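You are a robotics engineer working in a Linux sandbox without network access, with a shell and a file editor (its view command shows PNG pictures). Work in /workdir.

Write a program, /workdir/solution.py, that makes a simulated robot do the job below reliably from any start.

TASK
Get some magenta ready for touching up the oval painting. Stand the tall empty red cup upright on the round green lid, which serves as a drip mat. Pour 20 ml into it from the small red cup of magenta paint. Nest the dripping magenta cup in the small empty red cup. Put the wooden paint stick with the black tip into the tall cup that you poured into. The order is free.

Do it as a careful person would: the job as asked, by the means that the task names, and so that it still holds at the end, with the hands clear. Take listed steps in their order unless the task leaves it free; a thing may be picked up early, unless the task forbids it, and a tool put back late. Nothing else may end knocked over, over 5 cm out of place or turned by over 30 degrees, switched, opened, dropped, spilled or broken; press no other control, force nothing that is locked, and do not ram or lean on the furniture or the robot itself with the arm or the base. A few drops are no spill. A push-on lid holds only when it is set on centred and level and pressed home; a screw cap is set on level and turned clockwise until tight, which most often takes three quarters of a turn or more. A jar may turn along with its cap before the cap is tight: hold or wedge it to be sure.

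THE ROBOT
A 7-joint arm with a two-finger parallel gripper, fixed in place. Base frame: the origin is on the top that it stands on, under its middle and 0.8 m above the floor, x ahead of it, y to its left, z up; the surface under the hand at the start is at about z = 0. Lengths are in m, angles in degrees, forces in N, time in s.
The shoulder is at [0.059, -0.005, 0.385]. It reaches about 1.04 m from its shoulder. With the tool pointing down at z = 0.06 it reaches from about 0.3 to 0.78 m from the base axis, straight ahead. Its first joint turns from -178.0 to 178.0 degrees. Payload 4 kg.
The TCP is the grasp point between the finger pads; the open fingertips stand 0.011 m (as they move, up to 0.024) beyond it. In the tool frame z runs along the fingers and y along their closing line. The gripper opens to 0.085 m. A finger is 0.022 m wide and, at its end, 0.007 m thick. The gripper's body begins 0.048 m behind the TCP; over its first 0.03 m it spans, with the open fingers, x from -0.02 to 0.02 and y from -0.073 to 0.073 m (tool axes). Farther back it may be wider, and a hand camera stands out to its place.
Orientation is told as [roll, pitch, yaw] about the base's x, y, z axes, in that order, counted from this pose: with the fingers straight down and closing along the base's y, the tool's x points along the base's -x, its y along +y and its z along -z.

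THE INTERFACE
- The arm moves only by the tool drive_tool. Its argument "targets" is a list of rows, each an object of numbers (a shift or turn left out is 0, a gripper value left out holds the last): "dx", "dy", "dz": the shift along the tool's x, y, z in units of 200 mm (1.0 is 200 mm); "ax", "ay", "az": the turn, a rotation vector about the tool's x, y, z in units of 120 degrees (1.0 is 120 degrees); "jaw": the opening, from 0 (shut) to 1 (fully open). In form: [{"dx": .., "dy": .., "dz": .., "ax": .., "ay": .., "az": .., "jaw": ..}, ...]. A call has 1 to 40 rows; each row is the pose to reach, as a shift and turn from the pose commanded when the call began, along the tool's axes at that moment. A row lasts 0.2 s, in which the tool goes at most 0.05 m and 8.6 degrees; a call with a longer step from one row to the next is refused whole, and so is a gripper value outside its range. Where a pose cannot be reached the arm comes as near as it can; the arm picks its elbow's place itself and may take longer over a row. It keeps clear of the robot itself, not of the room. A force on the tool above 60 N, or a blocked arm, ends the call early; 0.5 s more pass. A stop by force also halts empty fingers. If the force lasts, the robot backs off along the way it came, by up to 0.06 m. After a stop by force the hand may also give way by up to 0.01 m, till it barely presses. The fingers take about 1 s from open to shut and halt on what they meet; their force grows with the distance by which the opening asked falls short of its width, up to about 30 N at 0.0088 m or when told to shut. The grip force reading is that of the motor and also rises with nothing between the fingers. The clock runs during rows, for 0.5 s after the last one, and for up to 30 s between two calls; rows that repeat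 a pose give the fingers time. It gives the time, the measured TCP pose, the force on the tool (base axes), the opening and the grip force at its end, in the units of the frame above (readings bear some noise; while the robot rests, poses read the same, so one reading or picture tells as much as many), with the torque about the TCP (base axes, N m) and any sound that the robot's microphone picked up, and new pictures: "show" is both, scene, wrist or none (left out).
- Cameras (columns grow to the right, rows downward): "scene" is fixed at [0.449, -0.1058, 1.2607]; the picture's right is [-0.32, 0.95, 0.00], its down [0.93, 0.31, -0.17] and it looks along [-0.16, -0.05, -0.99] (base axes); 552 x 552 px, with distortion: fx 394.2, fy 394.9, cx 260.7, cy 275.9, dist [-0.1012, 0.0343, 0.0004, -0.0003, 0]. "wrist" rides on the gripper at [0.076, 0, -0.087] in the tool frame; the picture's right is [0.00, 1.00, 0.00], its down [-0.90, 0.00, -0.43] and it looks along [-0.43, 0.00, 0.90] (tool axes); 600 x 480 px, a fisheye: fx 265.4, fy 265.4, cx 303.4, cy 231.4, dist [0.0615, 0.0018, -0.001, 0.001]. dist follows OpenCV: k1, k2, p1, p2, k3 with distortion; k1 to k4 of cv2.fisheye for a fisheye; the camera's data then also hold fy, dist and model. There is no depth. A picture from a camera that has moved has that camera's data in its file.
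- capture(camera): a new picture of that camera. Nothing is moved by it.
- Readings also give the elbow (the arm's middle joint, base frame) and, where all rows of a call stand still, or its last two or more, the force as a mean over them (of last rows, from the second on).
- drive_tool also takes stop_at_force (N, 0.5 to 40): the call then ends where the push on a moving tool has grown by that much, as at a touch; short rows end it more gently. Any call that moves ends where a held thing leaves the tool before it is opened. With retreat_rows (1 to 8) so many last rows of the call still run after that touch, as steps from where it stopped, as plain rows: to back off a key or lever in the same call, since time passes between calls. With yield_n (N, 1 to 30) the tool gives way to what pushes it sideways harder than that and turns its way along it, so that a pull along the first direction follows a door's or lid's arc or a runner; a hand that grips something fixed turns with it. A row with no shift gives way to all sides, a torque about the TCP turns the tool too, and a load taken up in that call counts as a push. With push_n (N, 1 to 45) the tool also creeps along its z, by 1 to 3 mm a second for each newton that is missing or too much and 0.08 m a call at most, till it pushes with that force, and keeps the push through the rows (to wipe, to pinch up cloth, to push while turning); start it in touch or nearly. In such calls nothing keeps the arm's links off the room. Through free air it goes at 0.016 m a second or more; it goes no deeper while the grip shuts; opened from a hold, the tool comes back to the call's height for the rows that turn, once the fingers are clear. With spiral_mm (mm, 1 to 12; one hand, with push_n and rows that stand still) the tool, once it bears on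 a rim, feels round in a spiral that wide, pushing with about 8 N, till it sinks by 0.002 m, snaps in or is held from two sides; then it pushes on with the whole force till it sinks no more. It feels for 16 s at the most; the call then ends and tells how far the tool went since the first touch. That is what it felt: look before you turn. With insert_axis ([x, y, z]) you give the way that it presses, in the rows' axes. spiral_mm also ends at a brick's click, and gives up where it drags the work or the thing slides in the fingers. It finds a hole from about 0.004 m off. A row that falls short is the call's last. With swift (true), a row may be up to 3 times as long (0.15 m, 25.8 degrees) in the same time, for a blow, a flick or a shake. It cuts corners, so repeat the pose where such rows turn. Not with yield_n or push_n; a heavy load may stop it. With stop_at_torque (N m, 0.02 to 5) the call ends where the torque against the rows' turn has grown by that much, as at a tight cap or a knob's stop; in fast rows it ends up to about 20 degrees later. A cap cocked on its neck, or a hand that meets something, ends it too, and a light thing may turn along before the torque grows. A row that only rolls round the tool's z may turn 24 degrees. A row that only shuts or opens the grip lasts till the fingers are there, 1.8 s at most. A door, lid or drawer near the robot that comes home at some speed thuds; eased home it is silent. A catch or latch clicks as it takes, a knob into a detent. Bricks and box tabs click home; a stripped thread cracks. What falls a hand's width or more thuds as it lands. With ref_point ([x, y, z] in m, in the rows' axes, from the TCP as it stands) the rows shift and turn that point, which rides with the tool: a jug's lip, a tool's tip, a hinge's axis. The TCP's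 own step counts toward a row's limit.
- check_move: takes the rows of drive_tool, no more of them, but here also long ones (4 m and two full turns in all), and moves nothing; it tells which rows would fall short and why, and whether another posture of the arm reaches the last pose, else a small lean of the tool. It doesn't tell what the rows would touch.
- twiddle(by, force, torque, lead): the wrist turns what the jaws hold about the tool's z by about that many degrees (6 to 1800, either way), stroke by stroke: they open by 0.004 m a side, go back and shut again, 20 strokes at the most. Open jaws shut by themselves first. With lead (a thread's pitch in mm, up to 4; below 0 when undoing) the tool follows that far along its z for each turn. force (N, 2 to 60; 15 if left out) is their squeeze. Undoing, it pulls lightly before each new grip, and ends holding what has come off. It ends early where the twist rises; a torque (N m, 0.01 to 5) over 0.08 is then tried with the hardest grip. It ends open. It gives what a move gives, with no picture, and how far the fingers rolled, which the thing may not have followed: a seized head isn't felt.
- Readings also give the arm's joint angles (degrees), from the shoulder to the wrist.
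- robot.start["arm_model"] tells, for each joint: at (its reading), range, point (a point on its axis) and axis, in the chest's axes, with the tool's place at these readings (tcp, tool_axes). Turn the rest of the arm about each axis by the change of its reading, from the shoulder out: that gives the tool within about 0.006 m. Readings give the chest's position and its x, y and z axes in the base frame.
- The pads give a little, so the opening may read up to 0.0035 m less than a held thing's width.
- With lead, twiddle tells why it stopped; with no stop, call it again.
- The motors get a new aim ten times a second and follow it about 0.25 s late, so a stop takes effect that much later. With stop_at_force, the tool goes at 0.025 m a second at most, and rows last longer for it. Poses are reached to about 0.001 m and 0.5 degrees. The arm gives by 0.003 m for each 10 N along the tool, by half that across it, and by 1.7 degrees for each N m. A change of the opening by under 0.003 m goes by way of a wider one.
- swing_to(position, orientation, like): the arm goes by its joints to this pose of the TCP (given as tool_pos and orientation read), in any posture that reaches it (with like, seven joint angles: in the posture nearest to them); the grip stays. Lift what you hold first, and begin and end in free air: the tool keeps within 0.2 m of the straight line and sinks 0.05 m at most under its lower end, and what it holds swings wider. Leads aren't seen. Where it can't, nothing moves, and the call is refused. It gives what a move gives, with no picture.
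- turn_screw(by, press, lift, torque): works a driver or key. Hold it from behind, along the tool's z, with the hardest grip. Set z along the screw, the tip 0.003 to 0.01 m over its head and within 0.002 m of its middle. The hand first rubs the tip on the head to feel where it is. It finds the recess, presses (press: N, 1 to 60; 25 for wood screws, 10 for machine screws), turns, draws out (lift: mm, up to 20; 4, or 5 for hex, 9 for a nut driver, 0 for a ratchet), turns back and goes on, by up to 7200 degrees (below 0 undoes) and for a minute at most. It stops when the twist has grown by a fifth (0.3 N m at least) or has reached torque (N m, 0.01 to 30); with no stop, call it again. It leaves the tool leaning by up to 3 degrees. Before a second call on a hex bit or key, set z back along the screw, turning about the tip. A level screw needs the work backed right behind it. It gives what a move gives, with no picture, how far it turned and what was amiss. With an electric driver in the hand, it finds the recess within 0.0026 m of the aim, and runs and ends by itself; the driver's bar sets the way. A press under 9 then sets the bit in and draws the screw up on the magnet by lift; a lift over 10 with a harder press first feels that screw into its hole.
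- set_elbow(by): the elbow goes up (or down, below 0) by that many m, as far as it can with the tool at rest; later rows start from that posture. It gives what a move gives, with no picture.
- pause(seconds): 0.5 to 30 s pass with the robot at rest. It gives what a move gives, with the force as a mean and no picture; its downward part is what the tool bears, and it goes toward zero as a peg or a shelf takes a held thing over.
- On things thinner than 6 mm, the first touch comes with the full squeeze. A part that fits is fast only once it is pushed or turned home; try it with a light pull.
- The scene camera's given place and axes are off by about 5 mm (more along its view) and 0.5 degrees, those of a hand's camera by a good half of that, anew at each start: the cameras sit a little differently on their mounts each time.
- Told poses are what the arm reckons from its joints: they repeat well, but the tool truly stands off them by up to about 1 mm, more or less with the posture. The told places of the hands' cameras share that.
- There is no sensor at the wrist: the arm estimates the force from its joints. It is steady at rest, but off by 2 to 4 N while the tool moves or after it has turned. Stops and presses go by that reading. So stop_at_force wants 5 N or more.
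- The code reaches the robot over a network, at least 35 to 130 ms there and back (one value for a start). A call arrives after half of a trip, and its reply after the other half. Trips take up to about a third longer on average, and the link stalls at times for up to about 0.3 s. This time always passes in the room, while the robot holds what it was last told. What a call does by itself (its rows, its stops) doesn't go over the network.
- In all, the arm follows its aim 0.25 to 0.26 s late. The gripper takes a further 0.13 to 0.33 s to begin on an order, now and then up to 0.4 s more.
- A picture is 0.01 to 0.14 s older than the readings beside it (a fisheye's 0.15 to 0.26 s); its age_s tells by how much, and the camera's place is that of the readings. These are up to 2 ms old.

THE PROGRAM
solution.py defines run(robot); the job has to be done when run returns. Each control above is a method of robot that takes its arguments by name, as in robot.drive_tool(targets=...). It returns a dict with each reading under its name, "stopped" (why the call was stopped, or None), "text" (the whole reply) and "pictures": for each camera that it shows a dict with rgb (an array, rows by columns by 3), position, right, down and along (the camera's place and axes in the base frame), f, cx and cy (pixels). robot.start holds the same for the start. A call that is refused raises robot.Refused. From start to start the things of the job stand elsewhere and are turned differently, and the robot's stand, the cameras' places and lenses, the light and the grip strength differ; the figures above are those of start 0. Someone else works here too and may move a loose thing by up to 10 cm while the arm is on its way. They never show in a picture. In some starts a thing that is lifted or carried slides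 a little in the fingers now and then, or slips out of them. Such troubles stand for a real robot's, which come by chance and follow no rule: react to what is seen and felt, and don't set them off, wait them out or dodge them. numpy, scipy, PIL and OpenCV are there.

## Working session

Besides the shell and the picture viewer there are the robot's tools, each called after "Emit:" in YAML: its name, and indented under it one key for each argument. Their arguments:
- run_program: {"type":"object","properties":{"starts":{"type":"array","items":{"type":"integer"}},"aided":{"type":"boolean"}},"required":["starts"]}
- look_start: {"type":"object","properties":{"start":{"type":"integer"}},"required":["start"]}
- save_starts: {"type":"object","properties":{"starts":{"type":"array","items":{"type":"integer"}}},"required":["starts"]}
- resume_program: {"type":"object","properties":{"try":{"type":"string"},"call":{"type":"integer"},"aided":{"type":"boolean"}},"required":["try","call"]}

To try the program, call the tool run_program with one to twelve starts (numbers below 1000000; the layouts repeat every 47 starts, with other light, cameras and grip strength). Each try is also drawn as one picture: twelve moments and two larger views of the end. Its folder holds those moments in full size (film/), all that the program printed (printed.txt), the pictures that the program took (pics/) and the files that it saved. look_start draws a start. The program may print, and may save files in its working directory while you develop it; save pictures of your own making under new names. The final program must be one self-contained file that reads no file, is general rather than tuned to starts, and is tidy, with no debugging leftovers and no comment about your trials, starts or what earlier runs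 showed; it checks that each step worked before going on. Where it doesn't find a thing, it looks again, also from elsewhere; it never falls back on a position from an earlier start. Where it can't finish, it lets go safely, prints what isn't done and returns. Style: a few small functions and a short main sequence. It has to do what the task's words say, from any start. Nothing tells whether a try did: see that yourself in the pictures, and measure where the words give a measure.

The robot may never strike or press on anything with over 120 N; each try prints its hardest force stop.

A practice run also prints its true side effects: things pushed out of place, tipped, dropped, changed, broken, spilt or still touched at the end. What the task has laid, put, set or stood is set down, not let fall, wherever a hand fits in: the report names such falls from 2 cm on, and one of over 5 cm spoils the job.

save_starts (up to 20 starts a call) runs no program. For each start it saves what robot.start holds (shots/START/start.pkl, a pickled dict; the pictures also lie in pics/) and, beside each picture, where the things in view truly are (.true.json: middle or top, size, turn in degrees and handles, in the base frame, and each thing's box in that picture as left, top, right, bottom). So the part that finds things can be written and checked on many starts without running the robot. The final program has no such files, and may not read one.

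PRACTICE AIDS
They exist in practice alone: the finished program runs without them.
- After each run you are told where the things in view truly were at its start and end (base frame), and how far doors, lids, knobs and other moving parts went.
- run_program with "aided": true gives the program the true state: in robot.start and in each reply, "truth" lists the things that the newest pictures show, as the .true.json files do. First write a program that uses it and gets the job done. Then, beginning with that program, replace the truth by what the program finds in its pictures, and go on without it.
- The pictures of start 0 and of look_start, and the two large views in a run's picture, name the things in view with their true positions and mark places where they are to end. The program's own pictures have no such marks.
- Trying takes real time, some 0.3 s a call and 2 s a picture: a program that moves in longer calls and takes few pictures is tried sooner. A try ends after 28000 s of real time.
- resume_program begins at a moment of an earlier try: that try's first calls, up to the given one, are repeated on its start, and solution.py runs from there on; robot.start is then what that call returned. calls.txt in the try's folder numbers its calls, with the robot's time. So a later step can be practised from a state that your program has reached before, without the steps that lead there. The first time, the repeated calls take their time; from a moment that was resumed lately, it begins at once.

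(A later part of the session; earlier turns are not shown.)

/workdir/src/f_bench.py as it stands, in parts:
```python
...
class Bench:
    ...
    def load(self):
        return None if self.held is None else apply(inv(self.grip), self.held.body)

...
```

Emit:
run_program:
  starts: [9,25,32,197,244,338,385]
  aided: true

```text
start 9: the program crashed; ended at 20 s after 8 calls; force stops 0; side effects: cup mix broken; picture: runs/025_start9/film.png
truly, at the start (base frame, m): mixing cup middle [0.12, -0.488, 0.043], turned -16.0 degrees; tub lid middle [0.734, 0.009, 0.005], turned -146.0 degrees; cup of magenta paint middle [0.446, -0.406, 0.024], turned -32.0 degrees; spare paint cup middle [0.444, -0.225, 0.024], turned 49.0 degrees; paint stick middle [0.563, -0.004, 0.001], turned 142.0 degrees; oval painting middle [0.682, -0.273, 0.063], turned 165.0 degrees; cup of black paint middle [0.305, -0.185, 0.043], turned 180.0 degrees; cup of purple paint middle [0.32, -0.295, 0.024], turned 111.0 degrees; cup of yellow paint middle [0.325, -0.385, 0.024], turned 110.0 degrees; yoghurt pot middle [0.583, -0.473, 0.03], turned -37.0 degrees
truly, at the end (base frame, m): mixing cup middle [0.119, -0.49, 0.043], turned -15.0 degrees; tub lid middle [0.734, 0.009, 0.005], turned -146.0 degrees; cup of magenta paint middle [0.446, -0.406, 0.024], turned -32.0 degrees; spare paint cup middle [0.444, -0.225, 0.024], turned 49.0 degrees; paint stick middle [0.563, -0.004, 0.001], turned 142.0 degrees; medium pump middle [-0.01, -0.6, 0.196], slid to -0.0 (shut 0.0, open 0.013); kitchen roll middle [0.15, -0.685, 0.115], turned 180.0 degrees; medium jug middle [-0.01, -0.62, 0.082], turned 180.0 degrees; small spray bottle middle [-0.05, -0.33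, 0.112], turned -90.0 degrees; sponge middle [0.31, -0.524, 0.016]; stick pot middle [0.31, -0.65, 0.049], turned 180.0 degrees; cup of yellow paint middle [0.325, -0.385, 0.024], turned 110.0 degrees; kitchen scale middle [0.13, -0.24, 0.009], turned 180.0 degrees; cup of purple paint middle [0.32, -0.295, 0.024], turned 111.0 degrees; dial middle [-0.04, -0.18, 0.048], turned to 0.0 degrees (shut 0.0, open 355.0); kitchen scale tare button middle [0.075, -0.154, 0.019], slid to -0.0 (shut 0.0, open 0.002)
truly, parts that move: medium pump slides from 0 (shut) to 13 (open) mm: -0 at the start, -0 to -0 on the way, -0 at the end; small spray bottle trigger turns from 0 (shut) to 20 (open) degrees: -0 at the start, -0 to -0 on the way, -0 at the end; kitchen scale tare button slides from 0 (shut) to 2 (open) mm: -0 at the start, -0 to -0 on the way, -0 at the end; dial turns from 0 (shut) to 355 (open) degrees: 0 at the start, 0 to 0 on the way, 0 at the end
event 0 {'dx': -0.002, 'dy': -0.0012, 'h': 8.5071, 'rel': 6.5071, 'g': 0.0708, 'f': 1.6, 'c': 1.0}
(50, 0.012, 0.0655, 0.003) 1
Traceback (most recent call last):
  File "solution.py", line 1117, in run
    a.follow([shift(z=.2)@a.pose]);robot.swing_to(position=[.3,.3,.8],orientation=[0,-100,0])
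                                   ~~~~~~~~~~~~~~^^^^^^^^^^^^^^^^^^^^^^^^^^^^^^^^^^^^^^^^^^^^
Refused: it found no way there; nothing moved

start 25: the program crashed; ended at 344 s after 209 calls; force stops 0; side effects: none; picture: runs/025_start25/film.png
truly, at the start (base frame, m): mixing cup middle [0.101, -0.398, 0.043], turned 3.0 degrees; tub lid middle [0.721, -0.015, 0.005], turned -143.0 degrees; cup of magenta paint middle [0.441, -0.4, 0.024], turned 118.0 degrees; spare paint cup middle [0.466, -0.217, 0.024], turned -6.0 degrees; paint stick middle [0.362, -0.076, 0.001], turned 72.0 degrees; medium pump middle [-0.01, -0.6, 0.196], slid to -0.0 (shut 0.0, open 0.013); small spray bottle trigger middle [-0.05, -0.299, 0.18], turned to -0.0 degrees (shut 0.0, open 20.0); kitchen roll middle [0.15, -0.685, 0.115], turned 180.0 degrees; small spray bottle middle [-0.05, -0.33, 0.112], turned -90.0 degrees; cup of yellow paint middle [0.325, -0.385, 0.024], turned 110.0 degrees; sponge middle [0.31, -0.524, 0.016]; cup of purple paint middle [0.32, -0.295, 0.024], turned 111.0 degrees; kitchen scale middle [0.13, -0.24, 0.009], turned 180.0 degrees
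truly, at the end (base frame, m): mixing cup middle [0.089, -0.399, 0.043], turned 13.0 degrees; tub lid middle [0.721, -0.015, 0.005], turned -143.0 degrees; cup of magenta paint middle [0.441, -0.4, 0.024], turned 118.0 degrees; spare paint cup middle [0.466, -0.217, 0.024], turned -6.0 degrees; paint stick middle [0.362, -0.076, 0.001], turned 72.0 degrees; small spray bottle trigger middle [-0.05, -0.299, 0.18], turned to -0.0 degrees (shut 0.0, open 20.0); medium pump middle [-0.01, -0.6, 0.196], slid to -0.0 (shut 0.0, open 0.013); small spray bottle middle [-0.05, -0.33, 0.112], turned -90.0 degrees; kitchen scale middle [0.13, -0.24, 0.009], turned 180.0 degrees; medium jug middle [-0.01, -0.62, 0.082], turned 180.0 degrees; kitchen roll middle [0.15, -0.685, 0.115], turned 180.0 degrees; dial middle [-0.04, -0.18, 0.048], turned to 0.0 degrees (shut 0.0, open 355.0); cup of yellow paint middle [0.325, -0.385, 0.024], turned 110.0 degrees; kitchen scale tare button middle [0.075, -0.154, 0.019], slid to -0.0 (shut 0.0, open 0.002); cup of purple paint middle [0.32, -0.295, 0.024], turned 111.0 degrees; kitchen timer middle [-0.04, -0.18, 0.017], turned -170.0 degrees
truly, parts that move: medium pump slides from 0 (shut) to 13 (open) mm: -0 at the start, -0 to -0 on the way, -0 at the end; small spray bottle trigger turns from 0 (shut) to 20 (open) degrees: -0 at the start, -0 to -0 on the way, -0 at the end; kitchen scale tare button slides from 0 (shut) to 2 (open) mm: -0 at the start, -0 to -0 on the way, -0 at the end; dial turns from 0 (shut) to 355 (open) degrees: 0 at the start, 0 to 0 on the way, 0 at the end
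event 67 {'dx': -0.0014, 'dy': -0.0015, 'h': -5.1758, 'rel': 1.8242, 'g': 0.0651, 'f': 0.2, 'c': 0.0}
(0, 0.012, 0.0655, 0.003) 68
Traceback (most recent call last):
  File "solution.py", line 1117, in run
    a.follow([shift(z=.2)@a.pose]);robot.swing_to(position=[.3,.3,.8],orientation=[0,-100,0])
                                   ~~~~~~~~~~~~~~^^^^^^^^^^^^^^^^^^^^^^^^^^^^^^^^^^^^^^^^^^^^
Refused: it found no way there; nothing moved

start 32: the program crashed; ended at 21 s after 8 calls; force stops 0; side effects: none; picture: runs/025_start32/film.png
truly, at the start (base frame, m): mixing cup middle [0.146, -0.536, 0.043], turned -161.0 degrees; tub lid middle [0.762, 0.012, 0.005], turned -2.0 degrees; cup of magenta paint middle [0.419, -0.329, 0.024], turned 118.0 degrees; spare paint cup middle [0.264, -0.096, 0.024], turned -2.0 degrees; paint stick middle [0.492, 0.106, 0.001], turned 116.0 degrees; cup of black paint middle [0.305, -0.185, 0.043], turned 180.0 degrees; oval painting middle [0.682, -0.273, 0.063], turned 165.0 degrees; cup of purple paint middle [0.32, -0.295, 0.024], turned 111.0 degrees
truly, at the end (base frame, m): mixing cup middle [0.189, -0.451, 0.043], turned -159.0 degrees; tub lid middle [0.762, 0.012, 0.005], turned -2.0 degrees; cup of magenta paint middle [0.419, -0.329, 0.024], turned 118.0 degrees; spare paint cup middle [0.264, -0.096, 0.024], turned -2.0 degrees; paint stick middle [0.492, 0.106, 0.001], turned 116.0 degrees; medium pump middle [-0.01, -0.6, 0.196], slid to -0.0 (shut 0.0, open 0.013); kitchen roll middle [0.15, -0.685, 0.115], turned 180.0 degrees; medium jug middle [-0.01, -0.62, 0.082], turned 180.0 degrees; stick pot middle [0.31, -0.65, 0.049], turned 180.0 degrees; sponge middle [0.31,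 -0.524, 0.016]; small spray bottle middle [-0.05, -0.33, 0.112], turned -90.0 degrees; cup of yellow paint middle [0.325, -0.385, 0.024], turned 110.0 degrees; cup of purple paint middle [0.32, -0.295, 0.024], turned 111.0 degrees; kitchen scale middle [0.13, -0.24, 0.009], turned 180.0 degrees; stir stick middle [0.453, -0.68, 0.001], turned 180.0 degrees
truly, parts that move: medium pump slides from 0 (shut) to 13 (open) mm: -0 at the start, -0 to -0 on the way, -0 at the end; small spray bottle trigger turns from 0 (shut) to 20 (open) degrees: -0 at the start, -0 to -0 on the way, -0 at the end
event 0 {'dx': 0.0021, 'dy': 0.0014, 'h': -2.4213, 'rel': 32.5787, 'g': 0.0665, 'f': 0.1, 'c': 0.0}
(50, 0.02, 0.0655, 0.003) 1
Traceback (most recent call last):
  File "solution.py", line 1117, in run
    a.follow([shift(z=.2)@a.pose]);robot.swing_to(position=[.3,.3,.8],orientation=[0,-100,0])
                                   ~~~~~~~~~~~~~~^^^^^^^^^^^^^^^^^^^^^^^^^^^^^^^^^^^^^^^^^^^^
Refused: it found no way there; nothing moved

start 197: the program crashed; ended at 1283 s after 755 calls; force stops 0; side effects: sprayer tipped; sprayer on the floor; medium jug was pushed out of place; sprayer was pushed out of place; picture: runs/025_start197/film.png
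truly, at the start (base frame, m): mixing cup middle [0.12, -0.488, 0.043], turned -16.0 degrees; tub lid middle [0.734, 0.009, 0.005], turned -146.0 degrees; cup of magenta paint middle [0.446, -0.406, 0.024], turned -32.0 degrees; spare paint cup middle [0.444, -0.225, 0.024], turned 49.0 degrees; paint stick middle [0.563, -0.004, 0.001], turned 142.0 degrees; yoghurt pot middle [0.672, -0.208, 0.03], turned 80.0 degrees; oval painting middle [0.682, -0.273, 0.063], turned 165.0 degrees; cup of black paint middle [0.305, -0.185, 0.043], turned 180.0 degrees
truly, at the end (base frame, m): mixing cup middle [-0.082, -0.536, 0.043], turned -73.0 degrees; tub lid middle [0.734, 0.009, 0.005], turned -146.0 degrees; cup of magenta paint middle [0.446, -0.406, 0.024], turned -32.0 degrees; spare paint cup middle [0.444, -0.225, 0.024], turned 49.0 degrees; paint stick middle [0.563, -0.004, 0.001], turned 142.0 degrees; medium pump middle [-0.045, -0.611, 0.196], slid to -0.0 (shut 0.0, open 0.013); medium jug middle [-0.035, -0.628, 0.082], turned -149.0 degrees; kitchen roll middle [0.15, -0.685, 0.115], turned 180.0 degrees; dial middle [-0.04, -0.18, 0.048], turned to 0.0 degrees (shut 0.0, open 355.0); kitchen timer middle [-0.04, -0.18, 0.017], turned -170.0 degrees
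truly, parts that move: medium pump slides from 0 (shut) to 13 (open) mm: -0 at the start, -0 to 0.3 on the way, -0 at the end; kitchen scale tare button slides from 0 (shut) to 2 (open) mm: -0 at the start, -0 to -0 on the way, -0 at the end; dial turns from 0 (shut) to 355 (open) degrees: 0 at the start, 0 to 0 on the way, 0 at the end
(50, 0.012, 0.0673, 0.003) 250
Traceback (most recent call last):
  File "solution.py", line 1117, in run
    a.follow([shift(z=.2)@a.pose]);robot.swing_to(position=[.3,.3,.8],orientation=[0,-100,0])
                                   ~~~~~~~~~~~~~~^^^^^^^^^^^^^^^^^^^^^^^^^^^^^^^^^^^^^^^^^^^^
Refused: it found no way there; nothing moved

start 244: the program crashed; ended at 100 s after 56 calls; force stops 0; side effects: cup mix broken; picture: runs/025_start244/film.png
truly, at the start (base frame, m): mixing cup middle [0.12, -0.488, 0.043], turned -16.0 degrees; tub lid middle [0.734, 0.009, 0.005], turned -146.0 degrees; cup of magenta paint middle [0.446, -0.406, 0.024], turned -32.0 degrees; spare paint cup middle [0.444, -0.225, 0.024], turned 49.0 degrees; paint stick middle [0.563, -0.004, 0.001], turned 142.0 degrees; cup of yellow paint middle [0.325, -0.385, 0.024], turned 110.0 degrees; small spray bottle trigger middle [-0.05, -0.299, 0.18], turned to -0.0 degrees (shut 0.0, open 20.0); cup of purple paint middle [0.32, -0.295, 0.024], turned 111.0 degrees; medium pump middle [-0.01, -0.6, 0.196], slid to -0.0 (shut 0.0, open 0.013); cup of black paint middle [0.305, -0.185, 0.043], turned -180.0 degrees; sponge middle [0.311, -0.524, 0.016]; kitchen roll middle [0.15, -0.685, 0.115], turned -180.0 degrees; kitchen scale middle [0.13, -0.24, 0.009], turned 180.0 degrees; small spray bottle middle [-0.05, -0.33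, 0.112], turned -90.0 degrees
truly, at the end (base frame, m): mixing cup middle [0.121, -0.498, 0.043], turned -16.0 degrees; tub lid middle [0.734, 0.009, 0.005], turned -146.0 degrees; cup of magenta paint middle [0.446, -0.406, 0.024], turned -32.0 degrees; spare paint cup middle [0.444, -0.225, 0.024], turned 49.0 degrees; paint stick middle [0.563, -0.004, 0.001], turned 142.0 degrees; medium pump middle [-0.01, -0.6, 0.196], slid to -0.0 (shut 0.0, open 0.013); kitchen roll middle [0.15, -0.685, 0.115], turned -180.0 degrees; medium jug middle [-0.01, -0.62, 0.082], turned -180.0 degrees; small spray bottle middle [-0.05, -0.33, 0.112], turned -90.0 degrees; sponge middle [0.311, -0.524, 0.016]; stick pot middle [0.31, -0.65, 0.049], turned 180.0 degrees; cup of yellow paint middle [0.325, -0.385, 0.024], turned 110.0 degrees; kitchen scale middle [0.13, -0.24, 0.009], turned 180.0 degrees; cup of purple paint middle [0.32, -0.295, 0.024], turned 111.0 degrees; dial middle [-0.04, -0.18, 0.048], turned to 0.0 degrees (shut 0.0, open 355.0); cup of black paint middle [0.305, -0.185, 0.043], turned -180.0 degrees
truly, parts that move: small spray bottle trigger turns from 0 (shut) to 20 (open) degrees: -0 at the start, -0 to -0 on the way, -0 at the end; medium pump slides from 0 (shut) to 13 (open) mm: -0 at the start, -0 to -0 on the way, -0 at the end; kitchen scale tare button slides from 0 (shut) to 2 (open) mm: -0 at the start, -0 to -0 on the way, -0 at the end; dial turns from 0 (shut) to 355 (open) degrees: 0 at the start, 0 to 0 on the way, 0 at the end
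event 16 {'dx': 0.0, 'dy': -0.001, 'h': 6.8868, 'rel': 6.8868, 'g': 0.0661, 'f': 0.1, 'c': 1.0}
(50, 0.012, 0.0655, 0) 17
Traceback (most recent call last):
  File "solution.py", line 1117, in run
    a.follow([shift(z=.2)@a.pose]);robot.swing_to(position=[.3,.3,.8],orientation=[0,-100,0])
                                   ~~~~~~~~~~~~~~^^^^^^^^^^^^^^^^^^^^^^^^^^^^^^^^^^^^^^^^^^^^
Refused: it found no way there; nothing moved

start 338: the program crashed; ended at 80 s after 44 calls; force stops 0; side effects: cup mix broken; picture: runs/025_start338/film.png
truly, at the start (base frame, m): mixing cup middle [0.12, -0.488, 0.043], turned -16.0 degrees; tub lid middle [0.734, 0.009, 0.005], turned -146.0 degrees; cup of magenta paint middle [0.446, -0.406, 0.024], turned -32.0 degrees; spare paint cup middle [0.444, -0.225, 0.024], turned 49.0 degrees; paint stick middle [0.563, -0.004, 0.001], turned 142.0 degrees; cup of black paint middle [0.305, -0.185, 0.043], turned 180.0 degrees; cup of purple paint middle [0.32, -0.295, 0.024], turned 111.0 degrees; cup of yellow paint middle [0.325, -0.385, 0.024], turned 110.0 degrees; oval painting middle [0.682, -0.273, 0.063], turned 165.0 degrees
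truly, at the end (base frame, m): mixing cup middle [0.116, -0.492, 0.043], turned -12.0 degrees; tub lid middle [0.734, 0.009, 0.005], turned -146.0 degrees; cup of magenta paint middle [0.446, -0.406, 0.024], turned -32.0 degrees; spare paint cup middle [0.444, -0.225, 0.024], turned 49.0 degrees; paint stick middle [0.563, -0.004, 0.001], turned 142.0 degrees; medium pump middle [-0.01, -0.6, 0.196], slid to -0.0 (shut 0.0, open 0.013); kitchen roll middle [0.15, -0.685, 0.115], turned 180.0 degrees; medium jug middle [-0.01, -0.62, 0.082], turned 180.0 degrees; small spray bottle trigger middle [-0.05, -0.299, 0.18], turned to -0.0 degrees (shut 0.0, open 20.0); small spray bottle middle [-0.05, -0.33, 0.112], turned -90.0 degrees; sponge middle [0.31, -0.524, 0.016]; stick pot middle [0.31, -0.65, 0.049], turned 180.0 degrees; cup of yellow paint middle [0.325, -0.385, 0.024], turned 110.0 degrees; kitchen scale middle [0.13, -0.24, 0.009], turned 180.0 degrees; cup of purple paint middle [0.32, -0.295, 0.024], turned 111.0 degrees; dial middle [-0.04, -0.18, 0.048], turned to 0.0 degrees (shut 0.0, open 355.0)
truly, parts that move: medium pump slides from 0 (shut) to 13 (open) mm: -0 at the start, -0 to -0 on the way, -0 at the end; small spray bottle trigger turns from 0 (shut) to 20 (open) degrees: -0 at the start, -0 to -0 on the way, -0 at the end; kitchen scale tare button slides from 0 (shut) to 2 (open) mm: -0 at the start, -0 to -0 on the way, -0 at the end; dial turns from 0 (shut) to 355 (open) degrees: 0 at the start, 0 to 0 on the way, 0 at the end
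event 12 {'dx': 0.0026, 'dy': -0.001, 'h': 10.8914, 'rel': 4.8914, 'g': 0.0659, 'f': 0.0, 'c': 1.0}
(25, 0.012, 0.0655, 0.003) 13
Traceback (most recent call last):
  File "solution.py", line 1117, in run
    a.follow([shift(z=.2)@a.pose]);robot.swing_to(position=[.3,.3,.8],orientation=[0,-100,0])
                                   ~~~~~~~~~~~~~~^^^^^^^^^^^^^^^^^^^^^^^^^^^^^^^^^^^^^^^^^^^^
Refused: it found no way there; nothing moved

start 385: the program crashed; ended at 19 s after 8 calls; force stops 0; side effects: cup mix broken; picture: runs/025_start385/film.png
truly, at the start (base frame, m): mixing cup middle [0.12, -0.488, 0.043], turned -16.0 degrees; tub lid middle [0.734, 0.009, 0.005], turned -146.0 degrees; cup of magenta paint middle [0.446, -0.406, 0.024], turned -32.0 degrees; spare paint cup middle [0.444, -0.225, 0.024], turned 49.0 degrees; paint stick middle [0.563, -0.004, 0.001], turned 142.0 degrees; cup of yellow paint middle [0.325, -0.385, 0.024], turned 110.0 degrees; cup of purple paint middle [0.32, -0.295, 0.024], turned 111.0 degrees; cup of black paint middle [0.305, -0.185, 0.043], turned -180.0 degrees; yoghurt pot middle [0.583, -0.472, 0.03], turned -37.0 degrees; sponge middle [0.311, -0.524, 0.016]; oval painting middle [0.682, -0.272, 0.063], turned 165.0 degrees; stick pot middle [0.31, -0.65, 0.049], turned 180.0 degrees
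truly, at the end (base frame, m): mixing cup middle [0.119, -0.49, 0.043], turned -16.0 degrees; tub lid middle [0.734, 0.009, 0.005], turned -146.0 degrees; cup of magenta paint middle [0.446, -0.406, 0.024], turned -32.0 degrees; spare paint cup middle [0.444, -0.225, 0.024], turned 49.0 degrees; paint stick middle [0.563, -0.004, 0.001], turned 142.0 degrees; medium pump middle [-0.01, -0.6, 0.196], slid to -0.0 (shut 0.0, open 0.013); kitchen roll middle [0.15, -0.685, 0.115], turned -180.0 degrees; medium jug middle [-0.01, -0.62, 0.082], turned -180.0 degrees; small spray bottle middle [-0.05, -0.33, 0.112], turned -90.0 degrees; sponge middle [0.311, -0.524, 0.016]; stick pot middle [0.31, -0.65, 0.049], turned 180.0 degrees; cup of yellow paint middle [0.325, -0.385, 0.024], turned 110.0 degrees; kitchen scale middle [0.13, -0.24, 0.009], turned 180.0 degrees; cup of purple paint middle [0.32, -0.295, 0.024], turned 111.0 degrees; dial middle [-0.04, -0.18, 0.048], turned to 0.0 degrees (shut 0.0, open 355.0); kitchen scale tare button middle [0.075, -0.154, 0.019], slid to -0.0 (shut 0.0, open 0.002)
truly, parts that move: medium pump slides from 0 (shut) to 13 (open) mm: -0 at the start, -0 to -0 on the way, -0 at the end; small spray bottle trigger turns from 0 (shut) to 20 (open) degrees: -0 at the start, -0 to -0 on the way, -0 at the end; kitchen scale tare button slides from 0 (shut) to 2 (open) mm: -0 at the start, -0 to -0 on the way, -0 at the end; dial turns from 0 (shut) to 355 (open) degrees: 0 at the start, 0 to 0 on the way, 0 at the end
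event 0 {'dx': 0.0017, 'dy': -0.0013, 'h': 14.0353, 'rel': 12.0353, 'g': 0.0657, 'f': 0.0, 'c': 1.0}
(50, 0.004, 0.0655, 0.003) 1
Traceback (most recent call last):
  File "solution.py", line 1117, in run
    a.follow([shift(z=.2)@a.pose]);robot.swing_to(position=[.3,.3,.8],orientation=[0,-100,0])
                                   ~~~~~~~~~~~~~~^^^^^^^^^^^^^^^^^^^^^^^^^^^^^^^^^^^^^^^^^^^^
Refused: it found no way there; nothing moved
```

```bash
cd /workdir; python3 - <<'E'
import json,numpy as np
for s in (197,25,244,338):
    d=json.load(open(f'runs/025_start{s}/out.json'));print(s)
    print(' '.join('%d:%.1f/%.1f'%(abs(p['rel']-18),p['g']*1e3,p['f']) for p in d[:110]))
    if s==197: print(' '.join('%.1f'%np.mean([p['f'] for p in d[k:k+10]]) for k in range(0,250,10)))
E
sed -n 4,30p runs/025_start244/calls.txt | awk '{printf "%.1f ", $2-p; p=$2}'
```

```text
197
3:69.2/3.1 17:67.6/0.8 13:68.0/1.6 12:70.4/1.2 6:68.4/1.3 0:68.4/2.1 15:67.2/0.1 5:68.4/1.9 0:68.4/2.5 8:68.0/0.8 4:68.8/1.1 6:68.4/1.4 1:68.4/1.9 1:68.4/2.4 15:67.2/0.1 13:67.6/0.8 14:67.6/0.1 9:68.0/1.4 8:68.4/1.3 13:67.6/0.4 16:67.2/0.2 7:68.4/1.5 14:68.0/0.1 13:67.6/0.4 4:68.4/1.8 14:67.6/0.9 2:68.4/1.9 11:68.0/1.0 11:68.0/1.1 13:67.6/0.9 3:68.4/2.3 14:67.6/0.6 3:68.4/1.9 3:68.4/1.5 10:68.0/1.3 2:68.4/1.4 15:67.6/0.2 1:68.8/2.2 8:68.4/1.1 2:68.8/3.2 10:67.6/0.5 6:68.4/1.8 14:67.2/0.1 12:67.6/0.6 7:68.0/1.0 9:67.6/0.1 12:67.2/0.1 6:67.6/0.1 17:67.2/0.0 2:67.6/0.0 8:67.2/0.1 9:67.2/0.1 2:67.6/0.5 9:67.2/0.1 4:67.6/0.2 7:67.2/0.1 7:67.6/0.0 14:67.2/0.2 5:67.6/0.1 5:67.6/0.6 17:67.2/0.0 17:67.2/0.0 16:67.2/0.1 14:67.2/0.1 0:67.6/0.6 15:67.2/0.1 15:67.2/0.0 0:67.6/0.7 6:67.6/0.4 11:67.2/0.0 4:68.0/0.7 1:67.6/0.7 5:67.6/0.4 0:67.6/0.9 1:67.6/0.7 14:67.2/0.0 14:67.2/0.1 12:67.2/0.1 9:67.2/0.1 3:67.6/0.1 5:67.6/0.9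 13:67.2/0.0 17:67.2/0.1 8:67.6/0.1 0:67.6/1.3 12:67.2/0.3 16:67.2/0.0 2:67.6/1.3 14:67.2/0.0 7:67.2/0.2 4:67.6/0.4 15:67.2/0.1 5:67.6/1.0 14:67.2/0.1 17:67.2/0.0 8:67.2/0.0 10:67.2/0.1 12:67.2/0.1 5:67.6/0.1 8:67.2/0.1 4:67.6/1.0 5:67.6/0.2 13:67.6/0.1 14:67.2/0.1 12:67.6/0.7 4:67.6/0.5 5:67.6/0.3 7:67.2/0.1 5:67.6/0.1 14:67.2/0.0
1.5 1.1 1.0 1.6 0.4 0.2 0.2 0.4 0.4 0.2 0.3 0.3 0.5 0.4 0.5 0.1 0.4 0.3 0.5 0.2 0.3 0.4 0.2 0.2 0.3
25
0:67.9/4.4 2:67.9/4.7 12:67.2/3.5 17:66.8/1.1 12:67.2/2.8 3:67.9/4.9 1:67.9/5.2 6:67.9/4.9 7:67.5/4.4 8:67.5/4.1 0:68.3/5.4 12:67.2/2.6 2:67.9/4.3 6:67.9/5.1 13:67.2/3.2 13:67.2/3.1 12:67.2/3.3 0:67.9/4.9 0:67.9/4.5 2:67.9/5.1 15:66.8/2.3 8:67.5/3.8 12:66.8/3.2 7:67.9/4.3 7:67.5/4.3 12:67.2/3.5 8:67.5/4.2 13:67.2/3.7 13:66.8/3.5 17:66.5/1.7 10:67.2/4.1 6:67.5/4.1 6:67.9/5.2 10:67.5/3.9 8:67.5/4.2 5:67.9/5.0 0:67.9/5.7 17:66.5/2.3 1:67.9/5.4 14:66.8/3.3 10:67.5/4.0 5:67.5/4.8 10:67.2/4.0 2:67.9/4.9 13:66.8/1.9 9:67.5/4.0 17:67.5/3.0 0:67.9/5.1 0:67.9/5.5 14:66.8/2.6 8:67.5/3.8 5:67.5/5.6 15:67.2/2.9 7:67.5/4.2 10:69.6/0.0 1:67.2/3.4 0:67.2/3.1 6:66.8/2.7 15:65.5/0.8 14:65.5/0.7 8:66.8/2.4 10:66.5/2.0 9:66.5/2.1 9:66.5/1.9 2:66.8/1.7 16:65.5/0.7 3:66.8/2.4 16:65.1/0.2
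244
5:66.7/4.2 9:66.7/3.9 5:66.7/4.1 1:67.3/4.9 14:66.4/2.5 11:66.7/2.8 0:67.3/4.7 1:67.3/4.8 17:66.1/1.8 7:66.7/3.9 5:67.3/4.3 9:66.7/3.2 11:66.7/2.5 11:66.4/3.2 10:66.7/1.9 10:66.7/4.1 11:66.1/0.1
338
13:66.4/3.8 8:67.2/5.3 12:66.8/3.7 1:67.6/6.1 4:68.0/5.0 17:66.4/2.6 2:68.0/5.1 9:67.2/4.5 10:67.2/4.3 5:67.6/5.7 15:66.4/2.7 15:79.2/0.1 13:65.9/0.0
11.9 2.9 1.6 1.7 2.0 1.4 1.8 2.0 1.6 2.2 1.8 1.6 1.5 1.8 1.6 1.2 1.8 1.4 1.6 2.0 1.5 1.2 2.0 1.4 1.8 1.8 1.4 
```

```bash
cd /workdir; ls; cat build.sh; wc -l src/*
```

```text
__pycache__
an1.py
base.py
benchposes.pkl
build.sh
cam.py
dbg.py
dev.py
handview.py
kin.py
lay.py
lg.sh
mont.py
p_a.py
p_b.py
p_c.py
p_survey.py
pics
probe1.py
probe2.py
probe3.py
probe4.py
probe5.py
probe6.py
probe7.py
probe8.py
probe9.py
reg.py
runs
shots
solution.py
src
start0
t1.py
t2.py
t3.py
t4.py
t5.py
t6.py
t7.py
t8.py
tab.py
v
#!/bin/sh
# build.sh [extra files]: solution.py = src/*.py + extras
cd /workdir && cat src/*.py "$@" > solution.py && python3 -c "import solution"
  113 src/a_geometry.py
  111 src/b_arm.py
  132 src/c_view.py
  125 src/d_find.py
   82 src/e_map.py
  168 src/f_bench.py
  225 src/g_skills.py
  139 src/h_job.py
 1095 total
```

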